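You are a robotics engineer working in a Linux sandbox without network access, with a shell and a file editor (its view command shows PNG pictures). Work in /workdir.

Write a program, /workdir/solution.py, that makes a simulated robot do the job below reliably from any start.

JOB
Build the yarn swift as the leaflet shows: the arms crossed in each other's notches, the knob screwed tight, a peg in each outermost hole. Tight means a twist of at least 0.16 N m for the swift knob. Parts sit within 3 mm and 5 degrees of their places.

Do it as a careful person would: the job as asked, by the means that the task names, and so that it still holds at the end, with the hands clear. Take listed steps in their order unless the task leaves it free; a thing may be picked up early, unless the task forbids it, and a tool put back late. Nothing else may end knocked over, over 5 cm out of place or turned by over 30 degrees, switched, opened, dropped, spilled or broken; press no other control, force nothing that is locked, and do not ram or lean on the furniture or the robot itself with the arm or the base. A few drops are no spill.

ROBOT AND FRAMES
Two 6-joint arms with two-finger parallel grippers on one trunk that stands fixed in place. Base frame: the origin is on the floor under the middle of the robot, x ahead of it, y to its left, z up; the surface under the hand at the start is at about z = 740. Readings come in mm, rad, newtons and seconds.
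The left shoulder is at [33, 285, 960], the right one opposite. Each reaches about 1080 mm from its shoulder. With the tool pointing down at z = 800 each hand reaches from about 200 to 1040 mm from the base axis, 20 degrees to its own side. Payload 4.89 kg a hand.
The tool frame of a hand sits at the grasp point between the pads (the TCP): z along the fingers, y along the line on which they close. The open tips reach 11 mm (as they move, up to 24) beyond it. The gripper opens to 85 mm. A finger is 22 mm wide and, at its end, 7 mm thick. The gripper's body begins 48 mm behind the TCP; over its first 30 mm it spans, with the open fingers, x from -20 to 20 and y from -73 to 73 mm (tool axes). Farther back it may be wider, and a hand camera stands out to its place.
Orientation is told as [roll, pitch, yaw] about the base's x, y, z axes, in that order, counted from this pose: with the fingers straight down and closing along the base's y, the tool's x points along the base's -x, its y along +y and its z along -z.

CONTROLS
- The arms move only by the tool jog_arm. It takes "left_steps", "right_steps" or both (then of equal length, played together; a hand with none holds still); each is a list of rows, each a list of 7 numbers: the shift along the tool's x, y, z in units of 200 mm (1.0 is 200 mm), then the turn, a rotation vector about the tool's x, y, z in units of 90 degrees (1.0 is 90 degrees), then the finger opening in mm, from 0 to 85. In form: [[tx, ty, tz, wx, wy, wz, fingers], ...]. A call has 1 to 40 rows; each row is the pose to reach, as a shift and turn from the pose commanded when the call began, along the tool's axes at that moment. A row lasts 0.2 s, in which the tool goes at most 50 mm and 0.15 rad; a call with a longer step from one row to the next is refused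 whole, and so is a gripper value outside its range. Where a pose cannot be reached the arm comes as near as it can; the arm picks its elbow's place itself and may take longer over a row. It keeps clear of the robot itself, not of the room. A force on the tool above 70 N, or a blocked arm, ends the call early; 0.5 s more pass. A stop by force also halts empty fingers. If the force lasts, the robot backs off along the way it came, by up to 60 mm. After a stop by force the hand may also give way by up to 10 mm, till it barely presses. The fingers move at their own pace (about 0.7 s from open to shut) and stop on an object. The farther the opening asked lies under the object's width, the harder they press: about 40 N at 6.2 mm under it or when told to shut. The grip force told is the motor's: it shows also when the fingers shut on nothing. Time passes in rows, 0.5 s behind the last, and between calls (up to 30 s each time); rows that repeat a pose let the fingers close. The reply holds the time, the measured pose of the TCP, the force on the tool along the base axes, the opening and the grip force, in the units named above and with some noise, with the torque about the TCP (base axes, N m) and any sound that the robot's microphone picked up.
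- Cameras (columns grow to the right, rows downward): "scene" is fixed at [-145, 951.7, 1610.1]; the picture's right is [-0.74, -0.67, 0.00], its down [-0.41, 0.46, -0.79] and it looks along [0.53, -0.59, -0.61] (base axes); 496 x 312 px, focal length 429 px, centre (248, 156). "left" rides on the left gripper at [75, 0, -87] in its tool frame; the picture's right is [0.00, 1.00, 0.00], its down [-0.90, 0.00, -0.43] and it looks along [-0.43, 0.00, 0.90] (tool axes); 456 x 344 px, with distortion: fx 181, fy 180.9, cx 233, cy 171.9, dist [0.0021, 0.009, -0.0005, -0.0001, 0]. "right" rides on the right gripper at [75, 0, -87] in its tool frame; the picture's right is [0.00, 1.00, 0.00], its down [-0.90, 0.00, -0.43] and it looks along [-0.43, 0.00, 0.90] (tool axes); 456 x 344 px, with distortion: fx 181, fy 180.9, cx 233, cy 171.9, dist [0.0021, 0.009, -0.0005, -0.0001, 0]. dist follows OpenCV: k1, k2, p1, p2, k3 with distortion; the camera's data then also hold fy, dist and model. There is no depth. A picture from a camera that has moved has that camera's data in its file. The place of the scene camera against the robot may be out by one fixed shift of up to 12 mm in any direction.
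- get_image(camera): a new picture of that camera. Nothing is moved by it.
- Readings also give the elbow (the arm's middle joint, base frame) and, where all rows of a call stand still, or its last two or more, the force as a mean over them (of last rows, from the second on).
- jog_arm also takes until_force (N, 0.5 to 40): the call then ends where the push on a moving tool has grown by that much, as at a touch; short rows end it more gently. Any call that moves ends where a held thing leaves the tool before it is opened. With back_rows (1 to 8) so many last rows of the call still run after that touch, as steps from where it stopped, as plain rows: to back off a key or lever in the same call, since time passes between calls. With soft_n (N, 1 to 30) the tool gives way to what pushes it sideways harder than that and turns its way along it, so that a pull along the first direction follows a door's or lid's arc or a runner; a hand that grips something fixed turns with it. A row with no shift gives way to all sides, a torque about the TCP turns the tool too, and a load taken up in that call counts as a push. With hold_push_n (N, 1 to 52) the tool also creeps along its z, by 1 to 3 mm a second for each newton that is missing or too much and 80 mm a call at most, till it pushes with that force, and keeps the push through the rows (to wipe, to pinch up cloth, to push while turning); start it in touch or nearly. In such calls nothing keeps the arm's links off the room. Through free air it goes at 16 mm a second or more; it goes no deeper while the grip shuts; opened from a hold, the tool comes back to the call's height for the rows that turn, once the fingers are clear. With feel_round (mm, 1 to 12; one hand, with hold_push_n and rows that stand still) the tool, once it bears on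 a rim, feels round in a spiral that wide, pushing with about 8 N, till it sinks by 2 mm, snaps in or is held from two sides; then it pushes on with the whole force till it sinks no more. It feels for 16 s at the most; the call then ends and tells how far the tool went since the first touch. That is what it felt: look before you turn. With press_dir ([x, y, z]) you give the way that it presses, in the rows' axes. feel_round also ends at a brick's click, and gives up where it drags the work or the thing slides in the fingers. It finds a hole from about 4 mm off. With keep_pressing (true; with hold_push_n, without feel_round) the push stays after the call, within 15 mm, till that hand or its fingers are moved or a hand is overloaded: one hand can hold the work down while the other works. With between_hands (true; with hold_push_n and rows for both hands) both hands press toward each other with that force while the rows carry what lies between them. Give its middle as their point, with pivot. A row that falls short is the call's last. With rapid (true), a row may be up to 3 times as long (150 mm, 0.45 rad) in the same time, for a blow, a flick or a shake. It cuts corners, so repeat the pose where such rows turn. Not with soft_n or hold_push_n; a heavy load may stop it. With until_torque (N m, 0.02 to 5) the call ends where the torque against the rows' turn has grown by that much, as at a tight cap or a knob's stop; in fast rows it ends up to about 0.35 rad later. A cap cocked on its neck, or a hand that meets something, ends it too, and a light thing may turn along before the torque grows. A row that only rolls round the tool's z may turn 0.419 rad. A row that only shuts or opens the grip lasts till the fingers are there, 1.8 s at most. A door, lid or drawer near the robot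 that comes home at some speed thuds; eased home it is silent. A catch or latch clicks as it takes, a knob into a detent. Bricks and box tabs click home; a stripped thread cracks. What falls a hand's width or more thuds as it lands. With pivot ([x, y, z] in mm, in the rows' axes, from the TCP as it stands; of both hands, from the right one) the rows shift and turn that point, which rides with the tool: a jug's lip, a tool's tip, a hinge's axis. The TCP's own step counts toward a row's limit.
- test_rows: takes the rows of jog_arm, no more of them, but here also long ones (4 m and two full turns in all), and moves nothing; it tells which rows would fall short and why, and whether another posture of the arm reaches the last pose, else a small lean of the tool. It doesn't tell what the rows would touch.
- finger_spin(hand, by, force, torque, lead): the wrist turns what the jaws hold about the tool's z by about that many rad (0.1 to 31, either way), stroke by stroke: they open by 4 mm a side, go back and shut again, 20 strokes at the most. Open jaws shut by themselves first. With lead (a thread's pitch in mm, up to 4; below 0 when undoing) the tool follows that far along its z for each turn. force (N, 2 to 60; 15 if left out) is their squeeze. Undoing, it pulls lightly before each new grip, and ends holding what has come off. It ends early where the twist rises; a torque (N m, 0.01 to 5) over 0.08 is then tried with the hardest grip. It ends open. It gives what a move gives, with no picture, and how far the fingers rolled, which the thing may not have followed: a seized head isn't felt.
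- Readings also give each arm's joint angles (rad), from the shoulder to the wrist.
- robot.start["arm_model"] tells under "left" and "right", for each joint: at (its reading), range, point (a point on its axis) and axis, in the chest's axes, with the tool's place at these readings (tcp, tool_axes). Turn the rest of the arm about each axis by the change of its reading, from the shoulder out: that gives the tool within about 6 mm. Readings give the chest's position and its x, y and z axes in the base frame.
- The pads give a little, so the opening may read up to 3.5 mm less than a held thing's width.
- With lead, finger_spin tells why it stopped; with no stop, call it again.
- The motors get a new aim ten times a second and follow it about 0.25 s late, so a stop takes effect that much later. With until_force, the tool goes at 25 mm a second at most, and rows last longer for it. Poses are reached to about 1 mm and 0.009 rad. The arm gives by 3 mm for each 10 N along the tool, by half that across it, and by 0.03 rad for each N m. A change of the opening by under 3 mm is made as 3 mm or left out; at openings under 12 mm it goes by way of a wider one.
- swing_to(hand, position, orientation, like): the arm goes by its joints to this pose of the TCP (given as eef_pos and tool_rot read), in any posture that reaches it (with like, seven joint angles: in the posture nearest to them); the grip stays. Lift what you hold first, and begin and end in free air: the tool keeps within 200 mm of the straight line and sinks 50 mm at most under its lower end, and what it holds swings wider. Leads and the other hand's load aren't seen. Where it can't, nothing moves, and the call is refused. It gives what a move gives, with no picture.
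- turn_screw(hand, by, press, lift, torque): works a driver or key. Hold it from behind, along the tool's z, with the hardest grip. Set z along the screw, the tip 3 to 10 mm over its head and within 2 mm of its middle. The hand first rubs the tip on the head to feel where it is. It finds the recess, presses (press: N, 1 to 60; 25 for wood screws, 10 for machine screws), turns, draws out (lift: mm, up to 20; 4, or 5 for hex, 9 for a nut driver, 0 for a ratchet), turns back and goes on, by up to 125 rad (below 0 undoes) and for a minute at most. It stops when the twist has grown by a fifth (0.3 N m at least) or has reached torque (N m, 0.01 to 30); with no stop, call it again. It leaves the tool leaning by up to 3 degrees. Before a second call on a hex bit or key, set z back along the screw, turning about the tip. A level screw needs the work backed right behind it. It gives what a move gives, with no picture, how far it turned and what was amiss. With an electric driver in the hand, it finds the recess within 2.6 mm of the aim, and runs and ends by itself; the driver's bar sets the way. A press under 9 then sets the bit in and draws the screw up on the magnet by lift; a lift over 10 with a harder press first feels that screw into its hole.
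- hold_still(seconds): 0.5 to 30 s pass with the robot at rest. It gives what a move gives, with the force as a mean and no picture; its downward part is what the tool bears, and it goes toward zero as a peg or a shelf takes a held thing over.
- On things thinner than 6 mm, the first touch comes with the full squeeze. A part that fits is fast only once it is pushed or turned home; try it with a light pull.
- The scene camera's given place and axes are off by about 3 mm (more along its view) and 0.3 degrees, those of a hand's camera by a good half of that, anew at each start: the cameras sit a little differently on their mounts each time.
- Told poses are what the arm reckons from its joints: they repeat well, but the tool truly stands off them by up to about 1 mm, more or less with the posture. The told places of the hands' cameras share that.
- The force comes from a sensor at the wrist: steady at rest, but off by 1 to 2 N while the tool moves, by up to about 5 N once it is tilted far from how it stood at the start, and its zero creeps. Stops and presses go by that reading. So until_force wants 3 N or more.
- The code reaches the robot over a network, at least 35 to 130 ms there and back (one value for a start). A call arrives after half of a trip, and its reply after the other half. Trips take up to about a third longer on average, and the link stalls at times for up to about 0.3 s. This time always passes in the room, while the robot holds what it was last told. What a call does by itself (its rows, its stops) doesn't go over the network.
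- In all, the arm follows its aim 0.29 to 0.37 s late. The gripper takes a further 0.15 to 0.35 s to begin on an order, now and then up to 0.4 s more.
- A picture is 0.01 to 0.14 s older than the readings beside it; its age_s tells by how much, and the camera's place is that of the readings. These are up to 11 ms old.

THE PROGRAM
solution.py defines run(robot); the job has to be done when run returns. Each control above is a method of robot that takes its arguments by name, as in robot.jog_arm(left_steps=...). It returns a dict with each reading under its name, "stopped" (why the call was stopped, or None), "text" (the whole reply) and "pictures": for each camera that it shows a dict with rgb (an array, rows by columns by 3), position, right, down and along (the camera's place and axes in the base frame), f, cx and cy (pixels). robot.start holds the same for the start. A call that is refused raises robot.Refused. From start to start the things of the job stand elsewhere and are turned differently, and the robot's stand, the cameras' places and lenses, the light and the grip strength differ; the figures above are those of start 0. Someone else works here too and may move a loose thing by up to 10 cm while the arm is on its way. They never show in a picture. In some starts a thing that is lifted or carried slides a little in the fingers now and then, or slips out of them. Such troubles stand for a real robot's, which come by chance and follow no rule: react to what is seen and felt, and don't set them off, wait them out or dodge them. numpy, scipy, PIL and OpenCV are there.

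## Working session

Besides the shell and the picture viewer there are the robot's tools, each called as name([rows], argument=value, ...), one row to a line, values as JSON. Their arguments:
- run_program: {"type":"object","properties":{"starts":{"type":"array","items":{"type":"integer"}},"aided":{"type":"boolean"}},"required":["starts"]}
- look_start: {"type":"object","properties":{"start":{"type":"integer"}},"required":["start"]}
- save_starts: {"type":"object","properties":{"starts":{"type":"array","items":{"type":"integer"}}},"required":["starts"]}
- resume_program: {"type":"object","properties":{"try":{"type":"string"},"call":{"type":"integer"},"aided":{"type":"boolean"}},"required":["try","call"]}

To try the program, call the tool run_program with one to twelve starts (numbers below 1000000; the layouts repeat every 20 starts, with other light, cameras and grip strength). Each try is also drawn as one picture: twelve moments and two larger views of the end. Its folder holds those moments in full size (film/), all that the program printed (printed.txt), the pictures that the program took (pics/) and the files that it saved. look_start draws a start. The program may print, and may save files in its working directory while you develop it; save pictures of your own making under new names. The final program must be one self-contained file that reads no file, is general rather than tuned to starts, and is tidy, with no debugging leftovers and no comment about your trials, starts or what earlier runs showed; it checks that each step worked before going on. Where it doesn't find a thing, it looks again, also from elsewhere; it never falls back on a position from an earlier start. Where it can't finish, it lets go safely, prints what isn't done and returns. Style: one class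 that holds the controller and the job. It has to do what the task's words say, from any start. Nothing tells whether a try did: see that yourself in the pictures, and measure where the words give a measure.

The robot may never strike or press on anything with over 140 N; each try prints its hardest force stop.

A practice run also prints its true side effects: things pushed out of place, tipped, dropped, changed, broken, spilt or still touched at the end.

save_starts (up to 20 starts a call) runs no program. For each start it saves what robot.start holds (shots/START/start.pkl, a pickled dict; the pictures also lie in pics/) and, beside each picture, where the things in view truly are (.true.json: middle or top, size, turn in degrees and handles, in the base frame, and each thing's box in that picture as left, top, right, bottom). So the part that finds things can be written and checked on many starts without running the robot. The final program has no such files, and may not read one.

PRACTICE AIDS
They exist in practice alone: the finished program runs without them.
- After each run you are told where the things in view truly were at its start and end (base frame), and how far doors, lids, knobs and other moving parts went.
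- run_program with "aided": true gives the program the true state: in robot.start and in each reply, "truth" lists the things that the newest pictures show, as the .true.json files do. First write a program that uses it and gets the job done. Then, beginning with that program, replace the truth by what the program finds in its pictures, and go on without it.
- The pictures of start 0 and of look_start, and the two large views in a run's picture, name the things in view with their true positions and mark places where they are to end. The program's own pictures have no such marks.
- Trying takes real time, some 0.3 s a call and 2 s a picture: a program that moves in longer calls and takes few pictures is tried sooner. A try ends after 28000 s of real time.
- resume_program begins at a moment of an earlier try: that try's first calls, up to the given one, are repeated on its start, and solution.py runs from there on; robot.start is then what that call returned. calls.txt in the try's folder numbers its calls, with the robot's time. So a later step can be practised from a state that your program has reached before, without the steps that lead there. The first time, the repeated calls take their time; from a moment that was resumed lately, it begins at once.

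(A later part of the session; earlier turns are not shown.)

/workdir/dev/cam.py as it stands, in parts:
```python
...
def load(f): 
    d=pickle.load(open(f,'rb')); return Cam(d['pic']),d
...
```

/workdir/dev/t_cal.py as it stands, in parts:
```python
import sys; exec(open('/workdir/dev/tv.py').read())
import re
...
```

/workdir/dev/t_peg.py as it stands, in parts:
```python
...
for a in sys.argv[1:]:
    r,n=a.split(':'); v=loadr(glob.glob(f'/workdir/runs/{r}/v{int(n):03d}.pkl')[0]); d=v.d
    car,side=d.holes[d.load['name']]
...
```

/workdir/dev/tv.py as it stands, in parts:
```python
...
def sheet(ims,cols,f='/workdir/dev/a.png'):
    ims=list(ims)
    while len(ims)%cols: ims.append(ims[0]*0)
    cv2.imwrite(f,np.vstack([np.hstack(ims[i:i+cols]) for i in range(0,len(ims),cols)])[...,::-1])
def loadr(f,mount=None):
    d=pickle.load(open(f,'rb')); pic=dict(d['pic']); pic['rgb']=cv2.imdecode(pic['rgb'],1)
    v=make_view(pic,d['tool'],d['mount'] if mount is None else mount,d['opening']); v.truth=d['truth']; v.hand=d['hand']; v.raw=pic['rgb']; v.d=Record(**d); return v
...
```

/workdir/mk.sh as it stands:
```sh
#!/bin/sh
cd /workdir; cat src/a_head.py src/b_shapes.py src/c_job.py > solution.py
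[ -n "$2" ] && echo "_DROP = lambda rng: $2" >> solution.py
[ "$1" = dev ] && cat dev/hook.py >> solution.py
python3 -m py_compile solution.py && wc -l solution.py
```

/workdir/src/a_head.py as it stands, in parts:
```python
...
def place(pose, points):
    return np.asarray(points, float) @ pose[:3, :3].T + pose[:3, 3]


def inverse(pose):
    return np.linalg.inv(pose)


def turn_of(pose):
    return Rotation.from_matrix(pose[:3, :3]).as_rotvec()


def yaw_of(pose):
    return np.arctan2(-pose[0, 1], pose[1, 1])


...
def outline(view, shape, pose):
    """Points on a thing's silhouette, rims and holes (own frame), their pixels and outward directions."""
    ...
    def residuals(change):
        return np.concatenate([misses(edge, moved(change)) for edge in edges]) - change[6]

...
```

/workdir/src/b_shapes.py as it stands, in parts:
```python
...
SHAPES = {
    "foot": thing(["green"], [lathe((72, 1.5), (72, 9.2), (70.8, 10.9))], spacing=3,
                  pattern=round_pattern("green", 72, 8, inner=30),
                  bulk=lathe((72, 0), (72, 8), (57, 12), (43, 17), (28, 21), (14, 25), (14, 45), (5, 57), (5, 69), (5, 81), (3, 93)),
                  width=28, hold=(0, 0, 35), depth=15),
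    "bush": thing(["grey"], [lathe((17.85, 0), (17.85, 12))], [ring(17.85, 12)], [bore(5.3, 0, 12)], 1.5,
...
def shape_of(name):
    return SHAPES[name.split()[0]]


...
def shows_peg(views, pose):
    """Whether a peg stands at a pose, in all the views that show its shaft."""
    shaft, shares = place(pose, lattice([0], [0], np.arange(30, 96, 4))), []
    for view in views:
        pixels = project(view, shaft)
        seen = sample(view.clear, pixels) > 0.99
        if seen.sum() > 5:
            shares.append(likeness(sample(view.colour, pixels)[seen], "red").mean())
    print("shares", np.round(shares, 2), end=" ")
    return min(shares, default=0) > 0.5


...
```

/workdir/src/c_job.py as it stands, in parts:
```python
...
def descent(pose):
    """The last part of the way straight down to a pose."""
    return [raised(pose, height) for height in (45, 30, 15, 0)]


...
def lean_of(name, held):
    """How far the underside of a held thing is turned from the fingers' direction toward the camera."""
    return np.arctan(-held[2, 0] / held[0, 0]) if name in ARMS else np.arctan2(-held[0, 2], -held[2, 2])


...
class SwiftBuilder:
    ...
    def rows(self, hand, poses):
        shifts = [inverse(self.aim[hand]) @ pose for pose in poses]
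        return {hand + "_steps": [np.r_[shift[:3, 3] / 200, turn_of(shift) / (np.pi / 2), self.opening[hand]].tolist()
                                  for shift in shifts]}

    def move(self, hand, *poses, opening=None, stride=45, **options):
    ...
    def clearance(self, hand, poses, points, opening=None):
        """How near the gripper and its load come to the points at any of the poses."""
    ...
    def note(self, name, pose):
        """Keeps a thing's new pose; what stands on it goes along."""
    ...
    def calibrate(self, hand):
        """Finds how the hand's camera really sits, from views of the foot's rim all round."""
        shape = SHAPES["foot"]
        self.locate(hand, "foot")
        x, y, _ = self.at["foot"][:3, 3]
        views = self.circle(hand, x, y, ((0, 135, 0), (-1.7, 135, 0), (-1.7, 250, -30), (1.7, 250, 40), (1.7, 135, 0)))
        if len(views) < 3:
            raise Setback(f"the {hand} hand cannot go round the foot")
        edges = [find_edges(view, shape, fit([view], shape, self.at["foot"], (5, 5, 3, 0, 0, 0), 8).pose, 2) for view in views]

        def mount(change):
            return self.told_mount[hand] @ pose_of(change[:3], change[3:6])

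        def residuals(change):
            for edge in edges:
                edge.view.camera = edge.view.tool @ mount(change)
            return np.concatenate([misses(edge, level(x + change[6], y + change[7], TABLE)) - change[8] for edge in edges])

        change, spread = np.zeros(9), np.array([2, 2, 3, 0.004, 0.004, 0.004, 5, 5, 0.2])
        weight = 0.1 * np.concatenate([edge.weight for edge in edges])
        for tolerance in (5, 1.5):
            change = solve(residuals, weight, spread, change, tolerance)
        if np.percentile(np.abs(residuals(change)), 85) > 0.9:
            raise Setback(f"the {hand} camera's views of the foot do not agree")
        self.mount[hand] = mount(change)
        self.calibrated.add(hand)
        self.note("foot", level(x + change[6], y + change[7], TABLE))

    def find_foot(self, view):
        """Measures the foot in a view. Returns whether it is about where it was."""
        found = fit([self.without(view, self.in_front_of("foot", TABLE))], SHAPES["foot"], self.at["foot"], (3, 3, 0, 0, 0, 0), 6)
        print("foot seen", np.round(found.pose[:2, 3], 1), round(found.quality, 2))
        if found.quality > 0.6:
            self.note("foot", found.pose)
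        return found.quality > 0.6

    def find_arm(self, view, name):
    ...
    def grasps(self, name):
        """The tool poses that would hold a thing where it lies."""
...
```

```bash
cd /workdir; python3 - <<'EOF'
def sub(f, a, b, n=1):
    s=open(f).read(); assert s.count(a)==n, (a, s.count(a)); open(f,'w').write(s.replace(a,b))
A,B,C='src/a_head.py','src/b_shapes.py','src/c_job.py'
sub(C,'''        shifts = [inverse(self.aim[hand]) @ pose for pose in poses]
        return {hand + "_steps": [np.r_[shift[:3, 3] / 200, turn_of(shift) / (np.pi / 2), self.opening[hand]].tolist()
                                  for shift in shifts]}
''','''        """The rows that lead through the poses; their turns go on past a half turn without a jump."""
        rows, turn = [], np.zeros(3)
        for pose in poses:
            shift, last = inverse(self.aim[hand]) @ pose, turn
            turn = turn_of(shift)
            if turn @ last < -4:
                turn *= 1 - 2 * np.pi / np.linalg.norm(turn)
            rows.append(np.r_[shift[:3, 3] / 200, turn / (np.pi / 2), self.opening[hand]].tolist())
        return {hand + "_steps": rows}
''')
sub(B,'''    """Whether a peg stands at a pose, in all the views that show its shaft."""''','''    """Whether a peg stands at a pose, going by the views that show its shaft."""''')
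sub(B,"return min(shares, default=0) > 0.5","return sum(shares) > 0.68 * len(shares)")
sub(B,"width=28, hold=(0, 0, 35), depth=15)","quality=0.55, width=28, hold=(0, 0, 35), depth=15)")
sub(C,'''        if found.quality > 0.6:
            self.note("foot", found.pose)
        return found.quality > 0.6
''','''        if found.quality < SHAPES["foot"].quality:
            return False
        self.note("foot", found.pose)
        return True
''')
sub(C,"np.percentile(np.abs(residuals(change)), 85) > 0.9","np.percentile(np.abs(residuals(change)), 75) > 0.8")
EOF
./mk.sh dev '{n: rng.uniform(0.15, 0.7) for n in ("bush", "washer", "knob", "peg 1")}'
```

```text
1462 solution.py
```

run_program(starts=[60,62,66,67,71,72,78,79,113,114,115,116], aided=true)

```text
start 60: the program ran to its end; ended at 847 s after 619 calls; force stops 0; side effects: none; picture: runs/025_start60/film.png
truly, at the start (base frame, mm): 
truly, at the end (base frame, mm): swift foot middle [513.0, 64.0, 786.0], turned 136.0 degrees; swift arm middle [514.0, 64.0, 806.0], turned 55.0 degrees; swift arm middle [514.0, 64.0, 806.0], turned -36.0 degrees; brass washer middle [513.0, 64.0, 817.0], turned -128.0 degrees; yarn peg middle [645.0, -30.0, 850.0], turned -82.0 degrees; yarn peg middle [421.0, -67.0, 851.0], turned 160.0 degrees; yarn peg middle [606.0, 195.0, 851.0], turned 9.0 degrees; yarn peg middle [384.0, 158.0, 852.0], turned -81.0 degrees; swift knob middle [513.0, 64.0, 835.0], turned 13.0 degrees
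bush the bush is not in the fingers | washer the washer is not in the fingers | knob the knob is not in the fingers | peg 1 the peg 1 is not in the fingers | peg 1 the peg 1 had to be laid down for a better hold END t 847.2 12

start 62: the program ran to its end; ended at 633 s after 654 calls; force stops 0; side effects: none; picture: runs/025_start62/film.png
truly, at the start (base frame, mm): 
truly, at the end (base frame, mm): 
bush the bush is not in the fingers | washer the washer is not in the fingers | washer the fingers did not get hold of the washer | washer the fingers did not get hold of the washer | washer the fingers did not get hold of the washer | washer the fingers did not get hold of the washer | washer the fingers did not get hold of the washer | washer the washer could not be got at | washer the washer could not be got at Stopped. Not done: washer, knob, tightening, peg 0, peg 1, peg 2, peg 3, last look
END t 633.1 4

start 66: the program ran to its end; ended at 450 s after 402 calls; force stops 0; side effects: none; picture: runs/025_start66/film.png
truly, at the start (base frame, mm): 
truly, at the end (base frame, mm): swift foot middle [453.0, 68.0, 786.0], turned 117.0 degrees; swift arm middle [453.0, 68.0, 806.0], turned 0.0 degrees; swift arm middle [453.0, 69.0, 806.0], turned 90.0 degrees; brass washer middle [470.0, 16.0, 756.0], turned -55.0 degrees; yarn peg middle [584.0, -90.0, 799.0], turned -91.0 degrees; yarn peg middle [583.0, -135.0, 799.0], turned -91.0 degrees; yarn peg middle [583.0, -180.0, 799.0], turned -91.0 degrees; yarn peg middle [582.0, -225.0, 799.0], turned -91.0 degrees; swift knob middle [450.0, -251.0, 754.0], turned 170.0 degrees
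bush the bush is not in the fingers | washer the washer is not in the fingers | washer there is no room to grasp the washer | washer there is no room to grasp the washer | washer there is no room to grasp the washer | washer there is no room to grasp the washer | washer there is no room to grasp the washer | washer there is no room to grasp the washer | washer there is no room to grasp the washer Stopped. Not done: washer, knob, tightening, peg 0, peg 1, peg 2, peg 3, last look
END t 449.7 4

start 67: the program ran to its end; ended at 950 s after 667 calls; force stops 0; side effects: none; picture: runs/025_start67/film.png
truly, at the start (base frame, mm): 
truly, at the end (base frame, mm): swift foot middle [600.0, 35.0, 786.0], turned 67.0 degrees; swift arm middle [600.0, 35.0, 806.0], turned 70.0 degrees; swift arm middle [600.0, 35.0, 806.0], turned -20.0 degrees; brass washer middle [600.0, 35.0, 817.0], turned -87.0 degrees; yarn peg middle [684.0, -114.0, 799.0], turned -89.0 degrees; yarn peg middle [685.0, -159.0, 799.0], turned -89.0 degrees; yarn peg middle [525.0, -23.0, 748.0], turned -139.0 degrees; yarn peg middle [654.0, 186.0, 851.0], turned -164.0 degrees; swift knob middle [600.0, 35.0, 835.0], turned 84.0 degrees
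bush the bush is not in the fingers | bush the bush had to be laid down for a better hold | washer the washer is not in the fingers | knob the knob is not in the fingers | knob the knob had to be laid down for a better hold | peg 1 the peg 1 is not in the fingers | peg 1 there is no room to grasp the peg 1 | peg 1 there is no room to grasp the peg 1 | peg 1 there is no room to grasp the peg 1 | peg 1 there is no room to grasp the peg 1 | peg 1 there is no room to grasp the peg 1 | peg 1 there is Stopped. Not done: peg 1, peg 2, peg 3, last look
END t 949.6 8

start 71: the program ran to its end; ended at 1134 s after 801 calls; force stops 0; side effects: none; picture: runs/025_start71/film.png
truly, at the start (base frame, mm): swift foot middle [638.0, 61.0, 786.0], turned 160.0 degrees; bearing bush middle [662.0, -103.0, 746.0], turned 173.0 degrees; swift arm middle [583.0, 213.0, 749.0], turned -172.0 degrees; swift arm middle [725.0, 324.0, 749.0], turned 5.0 degrees; brass washer middle [493.0, -247.0, 758.0], turned -117.0 degrees; yarn peg middle [712.0, -245.0, 799.0], turned -95.0 degrees; yarn peg middle [708.0, -290.0, 799.0], turned -95.0 degrees; yarn peg middle [705.0, -335.0, 799.0], turned -95.0 degrees; yarn peg middle [701.0, -380.0, 799.0], turned -95.0 degrees; swift knob middle [621.0, -410.0, 754.0], turned 70.0 degrees; fittings board middle [493.0, -247.0, 748.0], turned -117.0 degrees; yarn peg block middle [706.0, -312.0, 751.0], turned -95.0 degrees
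truly, at the end (base frame, mm): swift foot middle [609.0, 50.0, 786.0], turned 133.0 degrees; swift arm middle [609.0, 51.0, 806.0], turned 175.0 degrees; swift arm middle [609.0, 50.0, 806.0], turned 85.0 degrees; brass washer middle [609.0, 51.0, 817.0], turned -113.0 degrees; yarn peg middle [712.0, -245.0, 799.0], turned -95.0 degrees; yarn peg middle [709.0, -290.0, 799.0], turned -95.0 degrees; yarn peg middle [560.0, -450.0, 747.0], turned 149.0 degrees; yarn peg middle [623.0, 209.0, 852.0], turned -179.0 degrees; swift knob middle [609.0, 50.0, 835.0], turned -54.0 degrees
bush the bush is not in the fingers | washer the washer is not in the fingers | knob the knob is not in the fingers | knob the knob had to be laid down for a better hold | peg 1 the peg 1 is not in the fingers | peg 1 the peg 1 had to be laid down for a better hold | peg 1 the peg 1 had to be laid down for a better hold | peg 1 the peg 1 had to be laid down for a better hold | peg 1 the peg 1 had to be laid down for a better hold | peg 1 the peg 1 had to be laid down for a better hold | peg 1 th Stopped. Not done: peg 1, peg 2, peg 3, last look
END t 1134.2 8

start 72: the program ran to its end; ended at 981 s after 699 calls; force stops 0; side effects: none; picture: runs/025_start72/film.png
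truly, at the start (base frame, mm): swift foot middle [753.0, 52.0, 786.0], turned -142.0 degrees; bearing bush middle [608.0, 21.0, 746.0], turned -54.0 degrees; swift arm middle [632.0, 227.0, 749.0], turned -2.0 degrees; swift arm middle [641.0, 349.0, 749.0], turned -22.0 degrees; brass washer middle [539.0, -297.0, 758.0], turned -88.0 degrees; yarn peg middle [800.0, -194.0, 799.0], turned -100.0 degrees; yarn peg middle [792.0, -238.0, 799.0], turned -100.0 degrees; yarn peg middle [784.0, -282.0, 799.0], turned -100.0 degrees; yarn peg middle [776.0, -327.0, 799.0], turned -100.0 degrees; swift knob middle [679.0, -124.0, 754.0], turned -133.0 degrees; fittings board middle [539.0, -297.0, 748.0], turned -88.0 degrees; yarn peg block middle [788.0, -260.0, 751.0], turned -100.0 degrees
truly, at the end (base frame, mm): swift foot middle [563.0, -88.0, 786.0], turned -153.0 degrees; bearing bush middle [563.0, -88.0, 791.0], turned 30.0 degrees; swift arm middle [563.0, -88.0, 806.0], turned 3.0 degrees; swift arm middle [563.0, -88.0, 806.0], turned -85.0 degrees; brass washer middle [563.0, -88.0, 817.0], turned -111.0 degrees; yarn peg middle [576.0, -247.0, 850.0], turned -101.0 degrees; yarn peg middle [723.0, -79.0, 851.0], turned -115.0 degrees; yarn peg middle [403.0, -97.0, 851.0], turned -150.0 degrees; yarn peg middle [549.0, 72.0, 851.0], turned 173.0 degrees; swift knob middle [563.0, -88.0, 835.0], turned 176.0 degrees
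bush the bush is not in the fingers | washer the washer is not in the fingers | knob the knob is not in the fingers | knob the knob had to be laid down for a better hold | knob the knob had to be laid down for a better hold | peg 1 the peg 1 is not in the fingers | peg 1 the peg 1 had to be laid down for a better hold END t 981.1 12

start 78: the program ran to its end; ended at 1077 s after 852 calls; force stops 0; side effects: none; picture: runs/025_start78/film.png
truly, at the start (base frame, mm): 
truly, at the end (base frame, mm): swift foot middle [658.0, -108.0, 786.0], turned -146.0 degrees; bearing bush middle [658.0, -108.0, 791.0], turned 152.0 degrees; swift arm middle [657.0, -108.0, 806.0], turned 54.0 degrees; swift arm middle [657.0, -108.0, 806.0], turned -35.0 degrees; brass washer middle [657.0, -109.0, 817.0], turned -111.0 degrees; yarn peg middle [563.0, -237.0, 851.0], turned -121.0 degrees; yarn peg middle [789.0, -199.0, 851.0], turned 162.0 degrees; yarn peg middle [526.0, -16.0, 850.0], turned -50.0 degrees; yarn peg middle [752.0, 21.0, 851.0], turned 159.0 degrees; swift knob middle [658.0, -108.0, 835.0], turned 69.0 degrees; fittings board middle [432.0, -344.0, 748.0], turned -108.0 degrees
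bush the bush is not in the fingers | upper the upper is not in the fingers | washer the washer is not in the fingers | washer the washer is not in the fingers | knob the knob is not in the fingers | knob the knob had to be laid down for a better hold | peg 1 the peg 1 is not in the fingers | peg 1 the peg 1 had to be laid down for a better hold Stopped. Not done: peg 3, last look
END t 1077.2 10

start 79: the program ran to its end; ended at 827 s after 617 calls; force stops 0; side effects: none; picture: runs/025_start79/film.png
truly, at the start (base frame, mm): 
truly, at the end (base frame, mm): swift foot middle [588.0, -48.0, 786.0], turned 9.0 degrees; bearing bush middle [588.0, -47.0, 791.0], turned -79.0 degrees; swift arm middle [588.0, -48.0, 806.0], turned -160.0 degrees; swift arm middle [588.0, -48.0, 806.0], turned -71.0 degrees; yarn peg middle [687.0, -331.0, 799.0], turned -69.0 degrees; yarn peg middle [703.0, -374.0, 799.0], turned -69.0 degrees; yarn peg middle [437.0, -231.0, 748.0], turned 89.0 degrees; yarn peg middle [536.0, 103.0, 852.0], turned 21.0 degrees; swift knob middle [588.0, -48.0, 835.0], turned 1.0 degrees; fittings board middle [461.0, -351.0, 748.0], turned -84.0 degrees
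bush the bush is not in the fingers | bush the bush had to be laid down for a better hold | washer the washer is not in the fingers | knob the knob is not in the fingers | knob the knob had to be laid down for a better hold | peg 1 the peg 1 is not in the fingers | peg 1 there is no room to grasp the peg 1 | peg 1 there is no room to grasp the peg 1 | peg 1 there is no room to grasp the peg 1 | peg 1 there is no room to grasp the peg 1 | peg 1 there is no room to grasp the peg 1 | peg 1 there is Stopped. Not done: peg 1, peg 2, peg 3, last look
END t 827.3 8

start 113: the program ran to its end; ended at 1951 s after 1762 calls; force stops 0; side effects: none; picture: runs/025_start113/film.png
truly, at the start (base frame, mm): swift foot middle [491.0, -3.0, 786.0], turned -74.0 degrees; bearing bush middle [405.0, -177.0, 746.0], turned -39.0 degrees; swift arm middle [458.0, 159.0, 749.0], turned 5.0 degrees; swift arm middle [460.0, 330.0, 749.0], turned 3.0 degrees; brass washer middle [300.0, -316.0, 758.0], turned -92.0 degrees; yarn peg middle [589.0, -355.0, 799.0], turned -117.0 degrees; yarn peg middle [568.0, -395.0, 799.0], turned -117.0 degrees; yarn peg middle [547.0, -435.0, 799.0], turned -117.0 degrees; yarn peg middle [527.0, -475.0, 799.0], turned -117.0 degrees; swift knob middle [319.0, -492.0, 754.0], turned 27.0 degrees; yarn peg block middle [558.0, -415.0, 751.0], turned -117.0 degrees; leaflet middle [802.0, -152.0, 873.0], turned -88.0 degrees; fittings board middle [300.0, -316.0, 748.0], turned -92.0 degrees
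truly, at the end (base frame, mm): swift foot middle [491.0, -3.0, 786.0], turned -74.0 degrees; swift arm middle [491.0, -4.0, 806.0], turned 65.0 degrees; swift arm middle [491.0, -4.0, 806.0], turned -23.0 degrees; brass washer middle [491.0, -4.0, 817.0], turned -66.0 degrees; yarn peg middle [589.0, -355.0, 799.0], turned -117.0 degrees; yarn peg middle [568.0, -395.0, 799.0], turned -117.0 degrees; yarn peg middle [547.0, -435.0, 799.0], turned -117.0 degrees; yarn peg middle [527.0, -475.0, 799.0], turned -117.0 degrees; swift knob middle [586.0, -40.0, 757.0], turned -112.0 degrees; yarn peg block middle [558.0, -415.0, 751.0], turned -117.0 degrees; fittings board middle [300.0, -316.0, 748.0], turned -92.0 degrees
bush the bush is not in the fingers | washer the washer is not in the fingers | knob the knob is not in the fingers | knob the knob could not be got at | knob the knob could not be got at | knob the knob could not be got at | knob the knob could not be got at | knob the right hand was held up on its way | knob the knob could not be got at | knob the knob could not be got at Stopped. Not done: knob, tightening, peg 0, peg 1, peg 2, peg 3, last look
END t 1950.7 5

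start 114: the program ran to its end; ended at 1535 s after 1326 calls; force stops 0; side effects: none; picture: runs/025_start114/film.png
truly, at the start (base frame, mm): swift foot middle [375.0, 70.0, 786.0], turned -121.0 degrees; bearing bush middle [438.0, -110.0, 746.0], turned 179.0 degrees; swift arm middle [550.0, 247.0, 749.0], turned 5.0 degrees; swift arm middle [481.0, 348.0, 749.0], turned -6.0 degrees; brass washer middle [309.0, -337.0, 758.0], turned -97.0 degrees; yarn peg middle [510.0, -237.0, 799.0], turned -105.0 degrees; yarn peg middle [498.0, -280.0, 799.0], turned -105.0 degrees; yarn peg middle [487.0, -324.0, 799.0], turned -105.0 degrees; yarn peg middle [475.0, -368.0, 799.0], turned -105.0 degrees; swift knob middle [504.0, -90.0, 754.0], turned -171.0 degrees; yarn peg block middle [492.0, -302.0, 751.0], turned -105.0 degrees; leaflet middle [715.0, -99.0, 873.0], turned -78.0 degrees; cotton reel middle [796.0, -570.0, 768.0], turned -90.0 degrees; cotton reel middle [846.0, -500.0, 768.0], turned -90.0 degrees; fittings board middle [309.0, -337.0, 748.0], turned -97.0 degrees
truly, at the end (base frame, mm): swift foot middle [375.0, 70.0, 786.0], turned -121.0 degrees; swift arm middle [375.0, 70.0, 806.0], turned 67.0 degrees; swift arm middle [375.0, 70.0, 806.0], turned -25.0 degrees; brass washer middle [382.0, 23.0, 757.0], turned 77.0 degrees; yarn peg middle [510.0, -237.0, 799.0], turned -105.0 degrees; yarn peg middle [498.0, -280.0, 799.0], turned -105.0 degrees; yarn peg middle [487.0, -324.0, 799.0], turned -105.0 degrees; yarn peg middle [475.0, -368.0, 799.0], turned -105.0 degrees; swift knob middle [504.0, -90.0, 754.0], turned -171.0 degrees; fittings board middle [309.0, -337.0, 748.0], turned -97.0 degrees
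bush the bush is not in the fingers | washer the washer is not in the fingers | washer the washer could not be got at | washer the washer could not be got at | washer the washer could not be got at | washer the washer could not be got at | washer the washer could not be got at | washer the washer could not be got at | washer the washer could not be got at Stopped. Not done: washer, knob, tightening, peg 0, peg 1, peg 2, peg 3, last look
END t 1534.5 4

start 115: the program ran to its end; ended at 1052 s after 748 calls; force stops 0; side effects: none; picture: runs/025_start115/film.png
truly, at the start (base frame, mm): swift foot middle [489.0, -93.0, 786.0], turned 175.0 degrees; bearing bush middle [399.0, -468.0, 746.0], turned 85.0 degrees; swift arm middle [442.0, 198.0, 749.0], turned 1.0 degrees; swift arm middle [490.0, 293.0, 749.0], turned -6.0 degrees; brass washer middle [354.0, -284.0, 758.0], turned -93.0 degrees; yarn peg middle [485.0, -278.0, 799.0], turned -93.0 degrees; yarn peg middle [483.0, -323.0, 799.0], turned -93.0 degrees; yarn peg middle [480.0, -368.0, 799.0], turned -93.0 degrees; yarn peg middle [477.0, -413.0, 799.0], turned -93.0 degrees; swift knob middle [291.0, -35.0, 754.0], turned -52.0 degrees; leaflet middle [771.0, 21.0, 873.0], turned -97.0 degrees; yarn peg block middle [481.0, -346.0, 751.0], turned -93.0 degrees; cotton reel middle [796.0, -570.0, 768.0], turned -90.0 degrees; cotton reel middle [846.0, -500.0, 768.0], turned -90.0 degrees; fittings board middle [354.0, -284.0, 748.0], turned -93.0 degrees
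truly, at the end (base frame, mm): swift foot middle [489.0, -94.0, 786.0], turned 174.0 degrees; bearing bush middle [489.0, -93.0, 791.0], turned -23.0 degrees; swift arm middle [489.0, -94.0, 806.0], turned 35.0 degrees; swift arm middle [488.0, -93.0, 806.0], turned -56.0 degrees; brass washer middle [488.0, -94.0, 817.0], turned -98.0 degrees; yarn peg middle [485.0, -278.0, 799.0], turned -93.0 degrees; yarn peg middle [483.0, -323.0, 799.0], turned -93.0 degrees; yarn peg middle [560.0, -50.0, 748.0], turned 11.0 degrees; yarn peg middle [399.0, 39.0, 850.0], turned -163.0 degrees; swift knob middle [489.0, -94.0, 835.0], turned 90.0 degrees; yarn peg block middle [482.0, -346.0, 751.0], turned -93.0 degrees; fittings board middle [354.0, -284.0, 748.0], turned -93.0 degrees
bush the bush is not in the fingers | bush the bush had to be laid down for a better hold | lower the lower is not in the fingers | washer the washer is not in the fingers | washer the washer had to be laid down for a better hold | knob the knob is not in the fingers | knob the knob had to be laid down for a better hold | knob the knob had to be laid down for a better hold | peg 1 the peg 1 is not in the fingers | peg 1 there is no room to grasp the peg 1 | peg 1 there is no room to grasp the pe Stopped. Not done: peg 1, peg 2, peg 3, last look
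END t 1052.4 8

start 116: the program ran to its end; ended at 1109 s after 875 calls; force stops 0; side effects: none; picture: runs/025_start116/film.png
truly, at the start (base frame, mm): swift foot middle [420.0, 168.0, 786.0], turned 106.0 degrees; bearing bush middle [570.0, 122.0, 746.0], turned 21.0 degrees; swift arm middle [628.0, 330.0, 749.0], turned 6.0 degrees; swift arm middle [582.0, 458.0, 749.0], turned -8.0 degrees; brass washer middle [416.0, -208.0, 758.0], turned -105.0 degrees; yarn peg middle [606.0, -195.0, 799.0], turned -83.0 degrees; yarn peg middle [611.0, -240.0, 799.0], turned -83.0 degrees; yarn peg middle [617.0, -284.0, 799.0], turned -83.0 degrees; yarn peg middle [623.0, -329.0, 799.0], turned -83.0 degrees; swift knob middle [563.0, -130.0, 754.0], turned 130.0 degrees; yarn peg block middle [614.0, -262.0, 751.0], turned -83.0 degrees; fittings board middle [416.0, -208.0, 748.0], turned -105.0 degrees; leaflet middle [817.0, 2.0, 873.0], turned -93.0 degrees
truly, at the end (base frame, mm): swift foot middle [420.0, 168.0, 786.0], turned 106.0 degrees; swift arm middle [420.0, 169.0, 806.0], turned 44.0 degrees; swift arm middle [420.0, 169.0, 806.0], turned -48.0 degrees; brass washer middle [419.0, 168.0, 817.0], turned -129.0 degrees; yarn peg middle [606.0, -195.0, 799.0], turned -82.0 degrees; yarn peg middle [612.0, -240.0, 799.0], turned -82.0 degrees; yarn peg middle [501.0, -421.0, 747.0], turned 151.0 degrees; yarn peg middle [313.0, 288.0, 850.0], turned 36.0 degrees; swift knob middle [420.0, 168.0, 835.0], turned -163.0 degrees
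bush the bush is not in the fingers | washer the washer is not in the fingers | knob the knob is not in the fingers | knob the knob had to be laid down for a better hold | peg 0 the right hand has no clear way | peg 1 the peg 1 is not in the fingers | peg 1 the peg 1 had to be laid down for a better hold | peg 1 the peg 1 had to be laid down for a better hold | peg 1 the peg 1 had to be laid down for a better hold | peg 1 the peg 1 had to be laid down for a better hold | peg 1 the peg 1 had to b Stopped. Not done: peg 1, peg 2, peg 3, last look
END t 1108.9 8
```

```bash
cd /workdir; L() { sed -n "/DROP $2/,\$p" runs/025_start$1/log.txt | cut -c1-170 | head -$3; }; echo == 62; L 62 washer 16; echo == 114; L 114 washer 12; echo == 113; L 113 knob 14; echo == 71; L 71 peg 26;  echo == 78; tail -32 runs/025_start78/log.txt | cut -c1-200 | head -20
```

```text
== 62
  DROP washer 5 12
SETBACK washer the washer is not in the fingers
-- washer t 240.8 call 224
v46rc228 v47rc232 upper seen [ 0.3  0.1 -0. ] -0.2 0.98
washer searched near [ 594. -215.  740.] 0.95
v48rc236 v49rc240 v50rc244 washer identified [ 593.9 -216.3  740.4] [ 0. -0.  1.] 0.95
v51rc249 washer measured [ 593.8 -216.   740.3] 1.0
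v52rc253 washer measured [ 593.6 -215.7  740.6] 1.0
SETBACK washer the fingers did not get hold of the washer
-- washer t 271.0 call 258
v53rc262 v54rc266 upper seen [0.1 0.1 0.1] -0.1 1.0
washer searched near [ 606. -212.  740.] 0.76
v55rc270 v56rc274 v57rc278 washer identified [ 606.7 -212.7  740.7] [ 0. -0.  1.] 1.0
v58rc283 washer measured [ 607.  -212.7  740.3] 1.0
v59rc286 washer measured [ 606.6 -212.8  740. ] 1.0
SETBACK washer the fingers did not get hold of the washer
== 114
  DROP washer 9 14
SETBACK washer the washer is not in the fingers
-- washer t 243.0 call 253
v42rc257 foot seen [374.8  70.1] 1.0
washer sits [ 0.7 -1.2  1.1] 0.0 0.19
v43rc261 foot seen [374.6  69.8] 1.0
washer sits [0.3 0.1 0.8] 0.0 0.22
v44lc267 v45lc271 upper seen [ 1.   0.9 -0.1] -0.0 0.99
washer searched near [384.  28. 740.] 0.99
v46lc275 v47lc279 v48lc283 washer identified [383.   23.9 754.9] [ 0. -0.  1.] 1.0
v49rc290 washer measured [381.7  23.8 754.7] 1.0
turn cross 0.6 3.0 6.1
== 113
  DROP knob 9 17
SETBACK knob the knob is not in the fingers
-- knob t 269.5 call 347
v53rc351 v54rc355 upper seen [ 0.6 -0.  -0.1] 0.1 0.99
knob searched near [ 232. -149.  740.] 0.62
v55rc359 v56rc363 v57rc367 knob identified [232.5 -85.8 803.4] [-0.4  -0.82  0.42] -0.12
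knob searched near [586. -35. 740.] 0.56
v58rc371 v59rc375 v60rc379 knob identified [599.3 -45.3 760.7] [-0.9   0.41 -0.15] 0.86
v61rc384 knob measured [598.5 -45.1 760.7] 1.0
turn cross 0.5 3.0 3.6
v62rc389 foot seen [491.   -3.2] 1.0
upper seen [ 0.1  0.2 -0.1] -0.2 0.95
v63rc392 foot seen [490.9  -3.4] 1.0
upper seen [ 0.1  0.3 -0.1] 0.0 0.95
== 71
  DROP peg 1 9 16
SETBACK peg 1 the peg 1 is not in the fingers
-- peg 1 t 673.1 call 420
v80lc426 v81lc430 v82lc434 v83lc435 foot seen [608.5  49.9] 1.0
upper seen [ 0.7 -0.2 -0.1] 0.1 0.94
shares [1. 1. 1.] shares [0. 0.] shares [0. 0. 0.] shares [0. 0. 0.] pegs counted 1
v84lc439 v85lc443 upper seen [ 0.4  0.2 -0.2] -0.1 0.99
peg 1 searched near [508. -53. 740.] 0.97
v86rc449 v87rc453 v88rc457 peg 1 identified [556.7 -85.6 746.4] [-0.83  0.55  0.02] 1.0
turn cross 0.0 -857 -857
v89rc462 peg 1 measured [556.8 -85.7 746.4] 1.0
v90rc465 peg 1 measured [556.7 -85.7 746.4] 1.0
SETBACK peg 1 the peg 1 had to be laid down for a better hold
-- peg 1 t 743.4 call 475
v91lc481 v92lc485 v93lc489 v94lc490 foot seen [608.5  50.3] 1.0
upper seen [ 0.8 -0.1 -0.1] 0.0 0.92
shares [1.   0.95 1.  ] shares [0. 0.] shares [0. 0. 0.] shares [0. 0. 0.] pegs counted 1
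v95rc496 v96rc500 peg 1 searched near [ 561. -445.  740.] 0.97
v97rc504 v98rc508 v99rc512 peg 1 identified [ 533.2 -495.   745.8] [0.51 0.86 0.02] 0.98
turn cross 0.0 -857 -857
v100rc517 peg 1 measured [ 533.1 -495.1  745.8] 1.0
v101rc520 peg 1 measured [ 532.9 -495.3  745.8] 1.0
SETBACK peg 1 the peg 1 had to be laid down for a better hold
-- peg 1 t 808.1 call 529
v102lc535 v103lc539 v104lc543 v105lc544 foot seen [608.2  50.3] 1.0
upper seen [ 0.9 -0.1 -0.1] -0.0 0.95
== 78
shares [0.83 0.74 0.56] shares [1. 1. 1.] shares [1. 1. 1.] shares [0.03 0.88] pegs counted 3
v171rc777 foot seen [ 657.3 -108.4] 1.0
lower seen [ 0.4  0.5 -0.1] -1.6 0.98
peg 3 sits [ 0.6  0.5 -0.8] 0.2 0.91
-- last look t 1006.9 call 777
v172rc781 v173rc785 v174rc789 v175rc790 foot seen [ 656.9 -108.7] 0.99
upper seen [ 0.2  0.6 -0.1] 1.5 0.97
shares [0.77 0.86 0.63] shares [1. 1. 1.] shares [1. 1. 1.] shares [0.19 0.97] pegs counted 3
-- peg 3 t 1019.1 call 790
v176rc794 v177rc798 v178rc802 v179rc803 foot seen [ 657.3 -108.4] 1.0
upper seen [ 0.2  0.7 -0. ] 0.0 0.97
shares [0.84 0.76 0.58] shares [1. 1. 1.] shares [1. 1. 1.] shares [0.17 0.88] pegs counted 3
v180rc807 foot seen [ 657.4 -108.3] 1.0
lower seen [ 0.3  0.5 -0.1] -1.4 1.0
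peg 3 sits [ 0.5  0.5 -0.9] 0.2 0.9
-- last look t 1033.7 call 807
v181rc811 v182rc815 v183rc819 v184rc820 foot seen [ 657.2 -108.8] 0.99
upper seen [ 0.2  0.8 -0. ] 1.4 0.97
shares [0.85 0.81 0.54] shares [0.99 1.   1.  ] shares [1. 1. 1.] shares [0.15 0.81] pegs counted 3
-- peg 3 t 1045.9 call 820
```

```bash
cd /workdir; cat > dev/t_show2.py <<'EOF'
import sys; exec(open('/workdir/dev/tv.py').read())
ims=[]
for a in sys.argv[1:]:
    r,n=a.split(':'); v=loadr(glob.glob(f'/workdir/runs/{r}/v{int(n):03d}.pkl')[0]); d=v.d
    items=[(shape_of(k),p) for k,p in d.at.items() if shape_of(k).pieces and k not in d.astray]
    if d.load: items.append((shape_of(d.load['name']),d.tool@d.load['pose']))
    S=1.3; im=cv2.resize(v.raw,None,fx=S,fy=S,interpolation=cv2.INTER_CUBIC)
    for sh,p in items:
        try:
            for q in outline(v,sh,p)[1][::2]: im[int((q[1]+.5)*S),int((q[0]+.5)*S)]=(255,0,0)
        except Exception as e: pass
    cv2.putText(im,a,(5,18),0,.6,(255,255,0),2); ims.append(im)
sheet(ims,3)
EOF
python3 dev/t_show2.py 025_start62:52 025_start62:59 025_start114:49 025_start113:61 025_start78:176 025_start78:178 025_start71:90 025_start71:101 025_start66:50; sed -n "/DROP washer/,\$p" runs/025_start114/log.txt | cut -c1-170 | sed -n 12,40p;  sed -n "/DROP knob/,\$p" runs/025_start113/log.txt | cut -c1-170 | sed -n 14,40p
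```

```text
turn cross 0.6 3.0 6.1
v50rc295 foot seen [374.9  69.9] 1.0
upper seen [0.4 0.1 0.1] 0.0 1.0
v51rc298 foot seen [374.9  69.9] 1.0
upper seen [0.4 0.1 0.1] -0.0 0.99
v52rc304 foot seen [374.9  70. ] 1.0
upper seen [ 0.5 -0.6  0. ] -1.7 0.97
v53rc308 washer measured [381.2  23.8 756. ] 0.0
v54lc314 v55lc318 upper seen [ 0.8 -0.2 -0.1] -0.0 1.0
washer searched near [467.  80. 812.] 0.06
v56lc322 v57rc324 v58rc326 v59lc328 v60rc330 v61lc332 washer searched table [386.  26. 758.] 0.22
turn cross -0.5 3.0 19.5
v62lc338 foot seen [375.9  70.1] 1.0
upper seen [ 0.4 -0.5 -0. ] 0.0 0.97
v63lc341 foot seen [376.3  69.9] 1.0
upper seen [ 0.2 -0.5  0. ] 0.0 0.98
v64lc347 foot seen [376.1  69.6] 1.0
upper seen [ 0.1  0.2 -0. ] 1.5 0.99
v65lc351 v66lc355 washer searched under [383.  28. 740.] 0.99
v67lc359 v68lc363 v69lc367 washer identified [382.4  23.8 754.9] [ 0. -0.  1.] 1.0
v70rc373 washer measured [382.4  23.8 754.9] 0.0
v71lc379 v72lc383 upper seen [-0.2  0.5 -0.2] 0.1 0.99
washer searched near [384.  28. 740.] 0.99
v73lc387 v74lc391 v75lc395 washer identified [382.6  23.8 754.6] [ 0. -0.  1.] 1.0
v76rc401 washer measured [382.6  23.8 754.6] 0.0
v77lc407 v78lc411 upper seen [-0.3  0.9 -0.1] 0.1 0.99
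washer searched near [383.  28. 740.] 0.99
v79lc415 v80lc419 v81lc423 washer identified [382.7  23.7 754.7] [-0. -0.  1.] 1.0
v82rc429 washer measured [382.7  23.7 754.7] 0.0
upper seen [ 0.1  0.3 -0.1] 0.0 0.95
v64rc398 foot seen [491.2  -3.6] 1.0
upper seen [-0.3 -0.5  0. ] -2.0 0.95
v65rc402 knob measured [598.5 -45.1 760.7] 0.0
v66rc406 v67rc410 upper seen [-0.1  0.1 -0.1] 0.0 0.94
knob searched near [837.  95. 812.] 0.32
v68rc414 v69lc416 v70rc418 v71lc420 v72rc422 v73lc424 knob searched table [584. -36. 740.] 0.7
v74rc430 v75rc434 v76rc438 knob identified [598.5 -45.4 756.6] [-0.9   0.44 -0.  ] 0.92
v77rc442 knob measured [598.5 -45.4 756.6] 0.0
v78rc446 v79rc450 upper seen [-0.1 -0.2 -0.2] -0.0 0.95
knob searched near [568. -49. 758.] 0.33
v80rc454 v81lc456 v82rc458 v83lc460 v84rc462 v85lc464 knob searched table [584. -34. 740.] 0.71
v86rc470 v87rc474 v88rc478 knob identified [598.4 -45.8 755.6] [-0.9   0.45 -0.  ] 0.98
v89rc482 knob measured [598.4 -45.8 755.6] 0.0
v90rc486 v91rc490 upper seen [-0.4  0.1 -0. ] 0.0 0.95
knob searched near [566. -52. 758.] 0.34
v92rc494 v93lc496 v94rc498 v95lc500 v96rc502 v97lc504 knob searched table [586. -38. 740.] 0.73
v98rc510 v99rc514 v100rc518 knob identified [598.3 -45.7 756.6] [-0.89  0.46 -0.  ] 0.91
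v101rc522 knob measured [598.3 -45.7 756.6] 0.0
v102rc526 v103rc530 upper seen [-0.3 -0.  -0. ] 0.0 0.94
knob searched near [568. -50. 758.] 0.31
v104rc534 v105lc536 v106rc538 v107lc540 v108rc542 v109lc544 knob searched table [586. -36. 740.] 0.74
v110rc550 v111rc554 v112rc558 knob identified [599.4 -45.  758.3] [-0.92  0.39 -0.  ] 0.87
SETBACK knob the knob could not be got at
-- knob t 519.8 call 558
v113rc563 knob measured [599.4 -45.  758.3] 0.0
v114rc567 v115rc571 upper seen [ 0.2  0.2 -0.1] -0.1 0.94
```

View /workdir/dev/a.png

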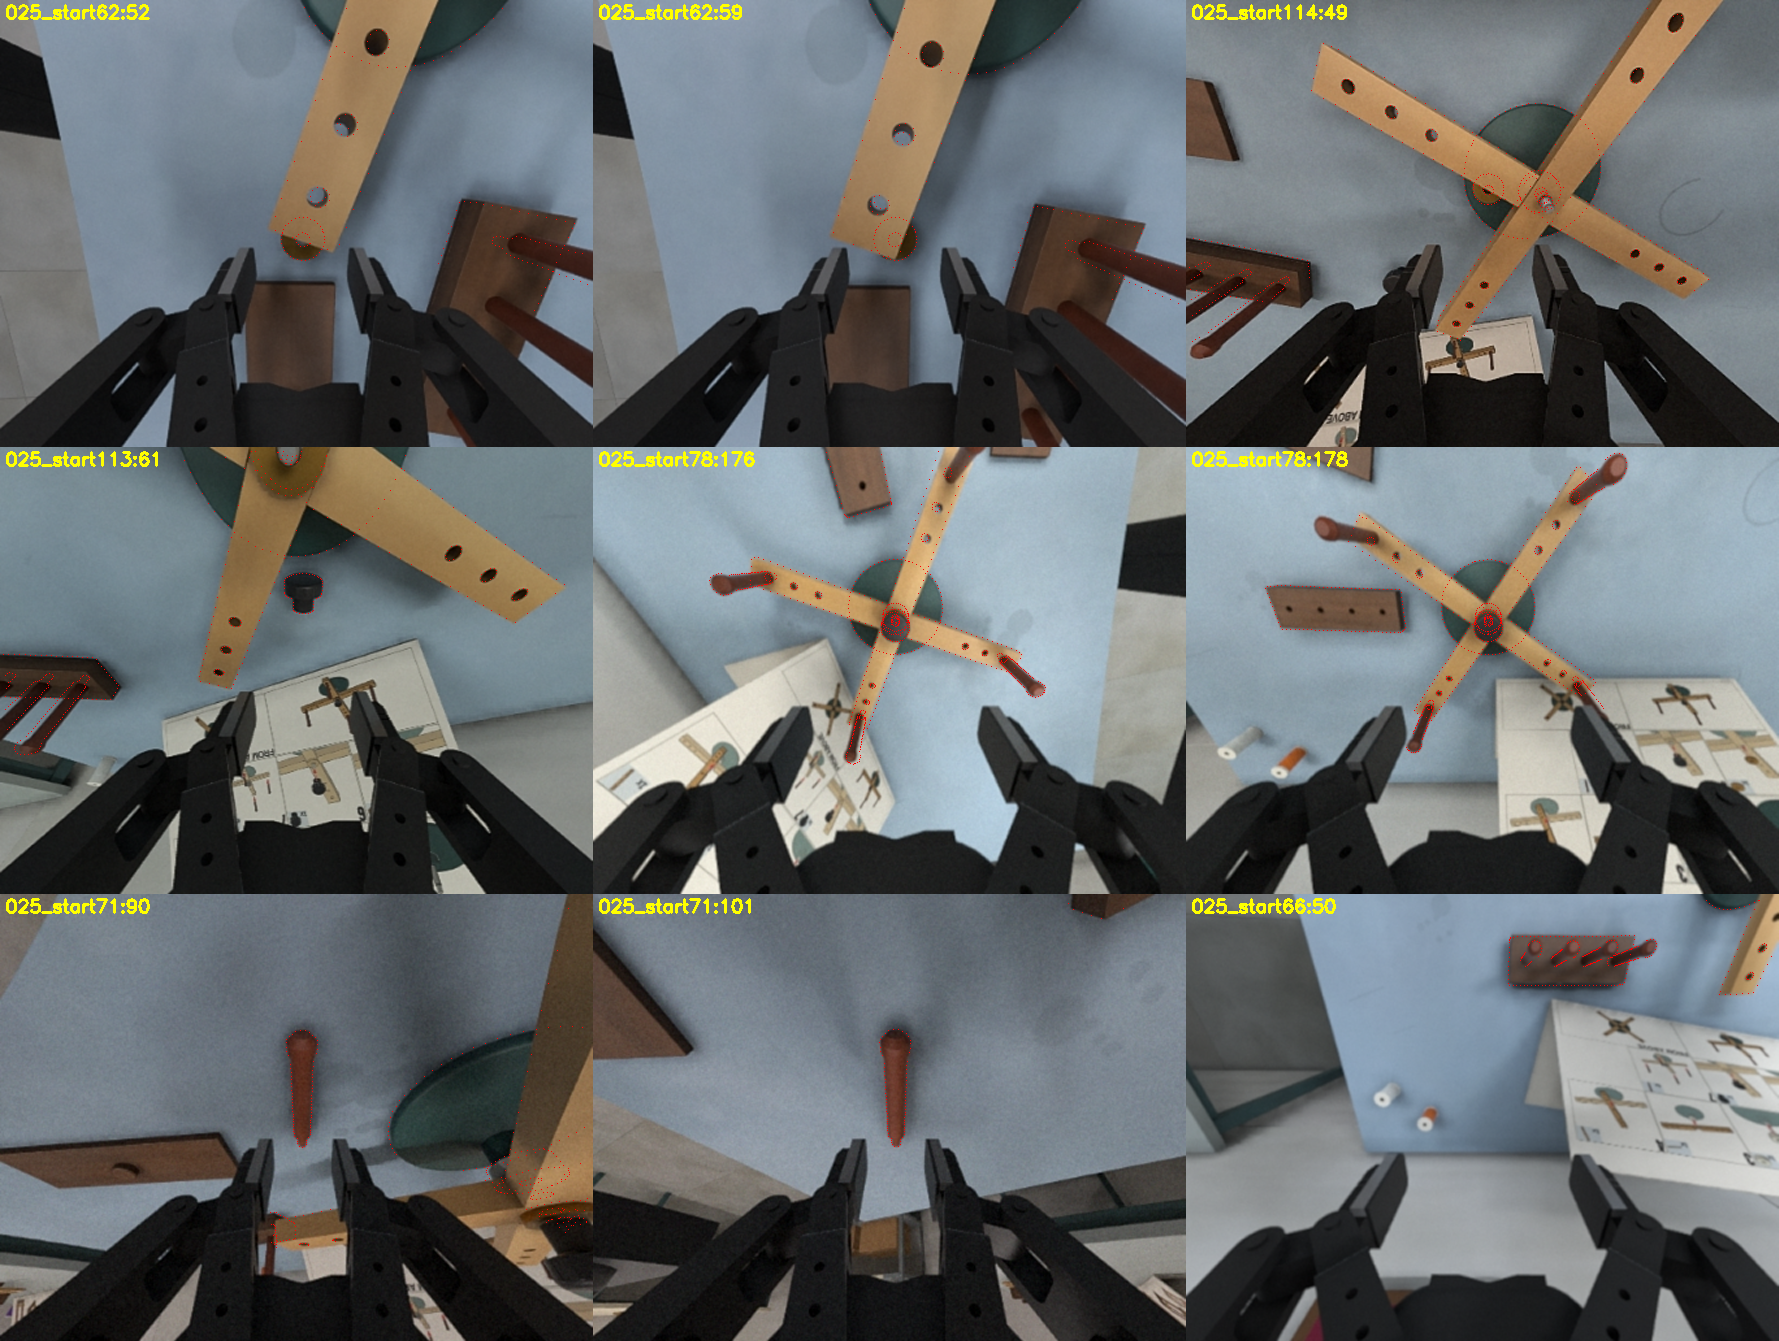

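```bash
cd /workdir; cat > dev/t_room.py <<'EOF'
import sys; exec(open('/workdir/dev/tv.py').read())
import pickle
run,name=sys.argv[1:3]
fs=sorted(glob.glob(f'/workdir/runs/{run}/s*_{name.replace(" ","")}.pkl'),key=lambda f:int(f.split('/')[-1][1:].split('_')[0]))
st=pickle.load(open(fs[int(sys.argv[3]) if len(sys.argv)>3 else -1],'rb'))
b=SwiftBuilder.__new__(SwiftBuilder); vars(b).update(st)
print(run,name,b.at[name][:3,3].round(), b.at[name][:3,2].round(2), b.astray,'foot',b.at['foot'][:2,3].round(),'cross',round(np.degrees(yaw_of(b.at['upper']))),'board',b.at['board'][:2,3].round(),round(np.degrees(yaw_of(b.at['board']))))
rows=[]
for g in b.grasps(name):
    c={k: round(b.clearance('left', descent(g), (lambda q:q[q[:,2]>place(b.at[name],shape_of(name).bulk)[:,2].min()+2])(place(p, shape_of(k).bulk)), shape_of(name).width+18)) for k,p in b.at.items() if k!=name}
    rows.append((min(c.values()),np.round(g[:3,3]), round(np.degrees(yaw_of(g))),round(lean_of(name,inverse(g)@b.at[name]),2),{k:v for k,v in c.items() if v<20}))
for r in sorted(rows,key=lambda r:-r[0])[:6]: print(*r)
EOF
python3 dev/t_room.py 025_start62 washer 2; python3 dev/t_room.py 025_start66 washer;  python3 dev/t_room.py 025_start67 "peg 1"; python3 dev/t_room.py 025_start79 "peg 1"; python3 dev/t_room.py 025_start115 "peg 1"; python3 dev/t_room.py 025_start116 "peg 1"; sed -n 250,259p runs/025_start62/calls.txt | cut -c1-200
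python3 - <<'EOF'
import pickle,numpy as np
st=pickle.load(open('/workdir/shots/4/start.pkl','rb'))
for h in ('left','right'): print([ (np.round(j['at'],2),np.round(j['range'],2)) for j in st['arm_model'][h]['joints']])
import sys; exec(open('/workdir/dev/tv.py').read())
for n in (51,52,59):
    d=pickle.load(open(f'/workdir/runs/025_start62/v{n:03d}.pkl','rb')); print(d['tool'].round(2), [(t['name'],t['centre'],t['size']) for t in d['truth'] or [] if t['name'] in ('brass washer','fittings board')])
EOF
```

```text
025_start62 washer [ 594. -216.  740.] [ 0. -0.  1.] {'washer'} foot [655. -29.] cross 160 board [ 585. -354.] 90
11 [ 591. -225.  767.] -105 -0.45 {'board': 12, 'lower': 11}
11 [ 594. -221.  767.] -90 -0.25 {'lower': 11}
11 [ 594. -225.  767.] -90 -0.45 {'board': 19, 'lower': 11}
10 [ 592. -221.  767.] -105 -0.25 {'board': 13, 'lower': 10}
7 [ 595. -221.  767.] -75 -0.25 {'board': 11, 'lower': 7}
7 [ 596. -225.  767.] -75 -0.45 {'board': 10, 'lower': 7}
025_start66 washer [470.  16. 755.] [-0.06 -0.24  0.97] set() foot [452.  68.] cross 90 board [ 345. -174.] 105
0 [469.  10. 778.] -104 -0.0 {'foot': 0, 'bush': 18, 'lower': 14, 'upper': 0}
0 [469.  10. 778.] -104 -0.0 {'foot': 0, 'bush': 18, 'lower': 14, 'upper': 0}
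0 [470.  15. 778.] -104 0.25 {'foot': 0, 'bush': 9, 'lower': 5, 'upper': 0}
0 [470.  15. 778.] 76 -0.25 {'foot': 0, 'bush': 9, 'lower': 5, 'upper': 0}
0 [469.  10. 778.] 76 0.0 {'foot': 0, 'bush': 18, 'lower': 14, 'upper': 0}
025_start67 peg 1 [559. -62. 747.] [-0.66  0.75  0.02] set() foot [599.  34.] cross 160 board [ 486. -234.] 125
0 [513.  -9. 766.] 131 0.75 {'foot': 0, 'upper': 0}
0 [516. -12. 768.] 131 1.15 {'foot': 0, 'lower': 13, 'upper': 0, 'washer': 13, 'knob': 13}
0 [520. -17. 766.] 131 1.55 {'foot': 0, 'bush': 17, 'lower': 0, 'upper': 0, 'washer': 4, 'knob': 4}
0 [520. -17. 766.] -49 -1.55 {'foot': 0, 'bush': 17, 'lower': 0, 'upper': 0, 'washer': 4, 'knob': 4}
0 [516. -12. 768.] -49 -1.15 {'foot': 0, 'lower': 13, 'upper': 0, 'washer': 13, 'knob': 13}
025_start79 peg 1 [ 488. -237.  747.] [-0.99  0.12  0.02] set() foot [587. -48.] cross 109 board [ 462. -348.] 95
0 [ 418. -228.  766.] 173 0.75 {'board': 0}
0 [ 423. -229.  768.] 173 1.15 {'board': 0}
0 [ 428. -230.  766.] 173 1.55 {'board': 0}
0 [ 428. -230.  766.] -7 -1.55 {'board': 0}
0 [ 423. -229.  768.] -7 -1.15 {'board': 0}
025_start115 peg 1 [ 570. -101.  747.] [-0.19  0.98  0.02] set() foot [488. -94.] cross 124 board [ 354. -285.] 85
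0 [557. -31. 766.] 101 0.75 {'foot': 0, 'lower': 0, 'upper': 17}
0 [557. -36. 768.] 101 1.15 {'foot': 0, 'lower': 0, 'upper': 9}
0 [559. -42. 766.] 101 1.55 {'foot': 0, 'bush': 17, 'lower': 0, 'upper': 0, 'washer': 3, 'knob': 0}
0 [559. -42. 766.] -79 -1.55 {'foot': 0, 'bush': 17, 'lower': 0, 'upper': 0, 'washer': 3, 'knob': 0}
0 [557. -36. 768.] -79 -1.15 {'foot': 0, 'lower': 0, 'upper': 9}
025_start116 peg 1 [ 474. -465.  747.] [0.5  0.86 0.02] {'peg 1'} foot [420. 168.] cross 132 board [ 417. -210.] 75
76 [ 504. -413.  766.] 60 1.55 {}
75 [ 504. -413.  766.] -120 -1.55 {}
59 [ 507. -408.  768.] 60 1.15 {}
31 [ 507. -408.  768.] -120 -1.15 {}
4 [ 510. -404.  766.] 60 0.75 {'peg 2': 4}
250 259.7 s test_rows
251 259.8 s test_rows
252 261.7 s jog_arm
253 261.8 s get_image
254 262.9 s jog_arm
255 265.7 s jog_arm
256 267.8 s jog_arm
257 269.9 s jog_arm
258 271.0 s jog_arm
259 271.1 s test_rowsTraceback (most recent call last):
  File "<stdin>", line 3, in <module>
KeyError: 'joints'
```

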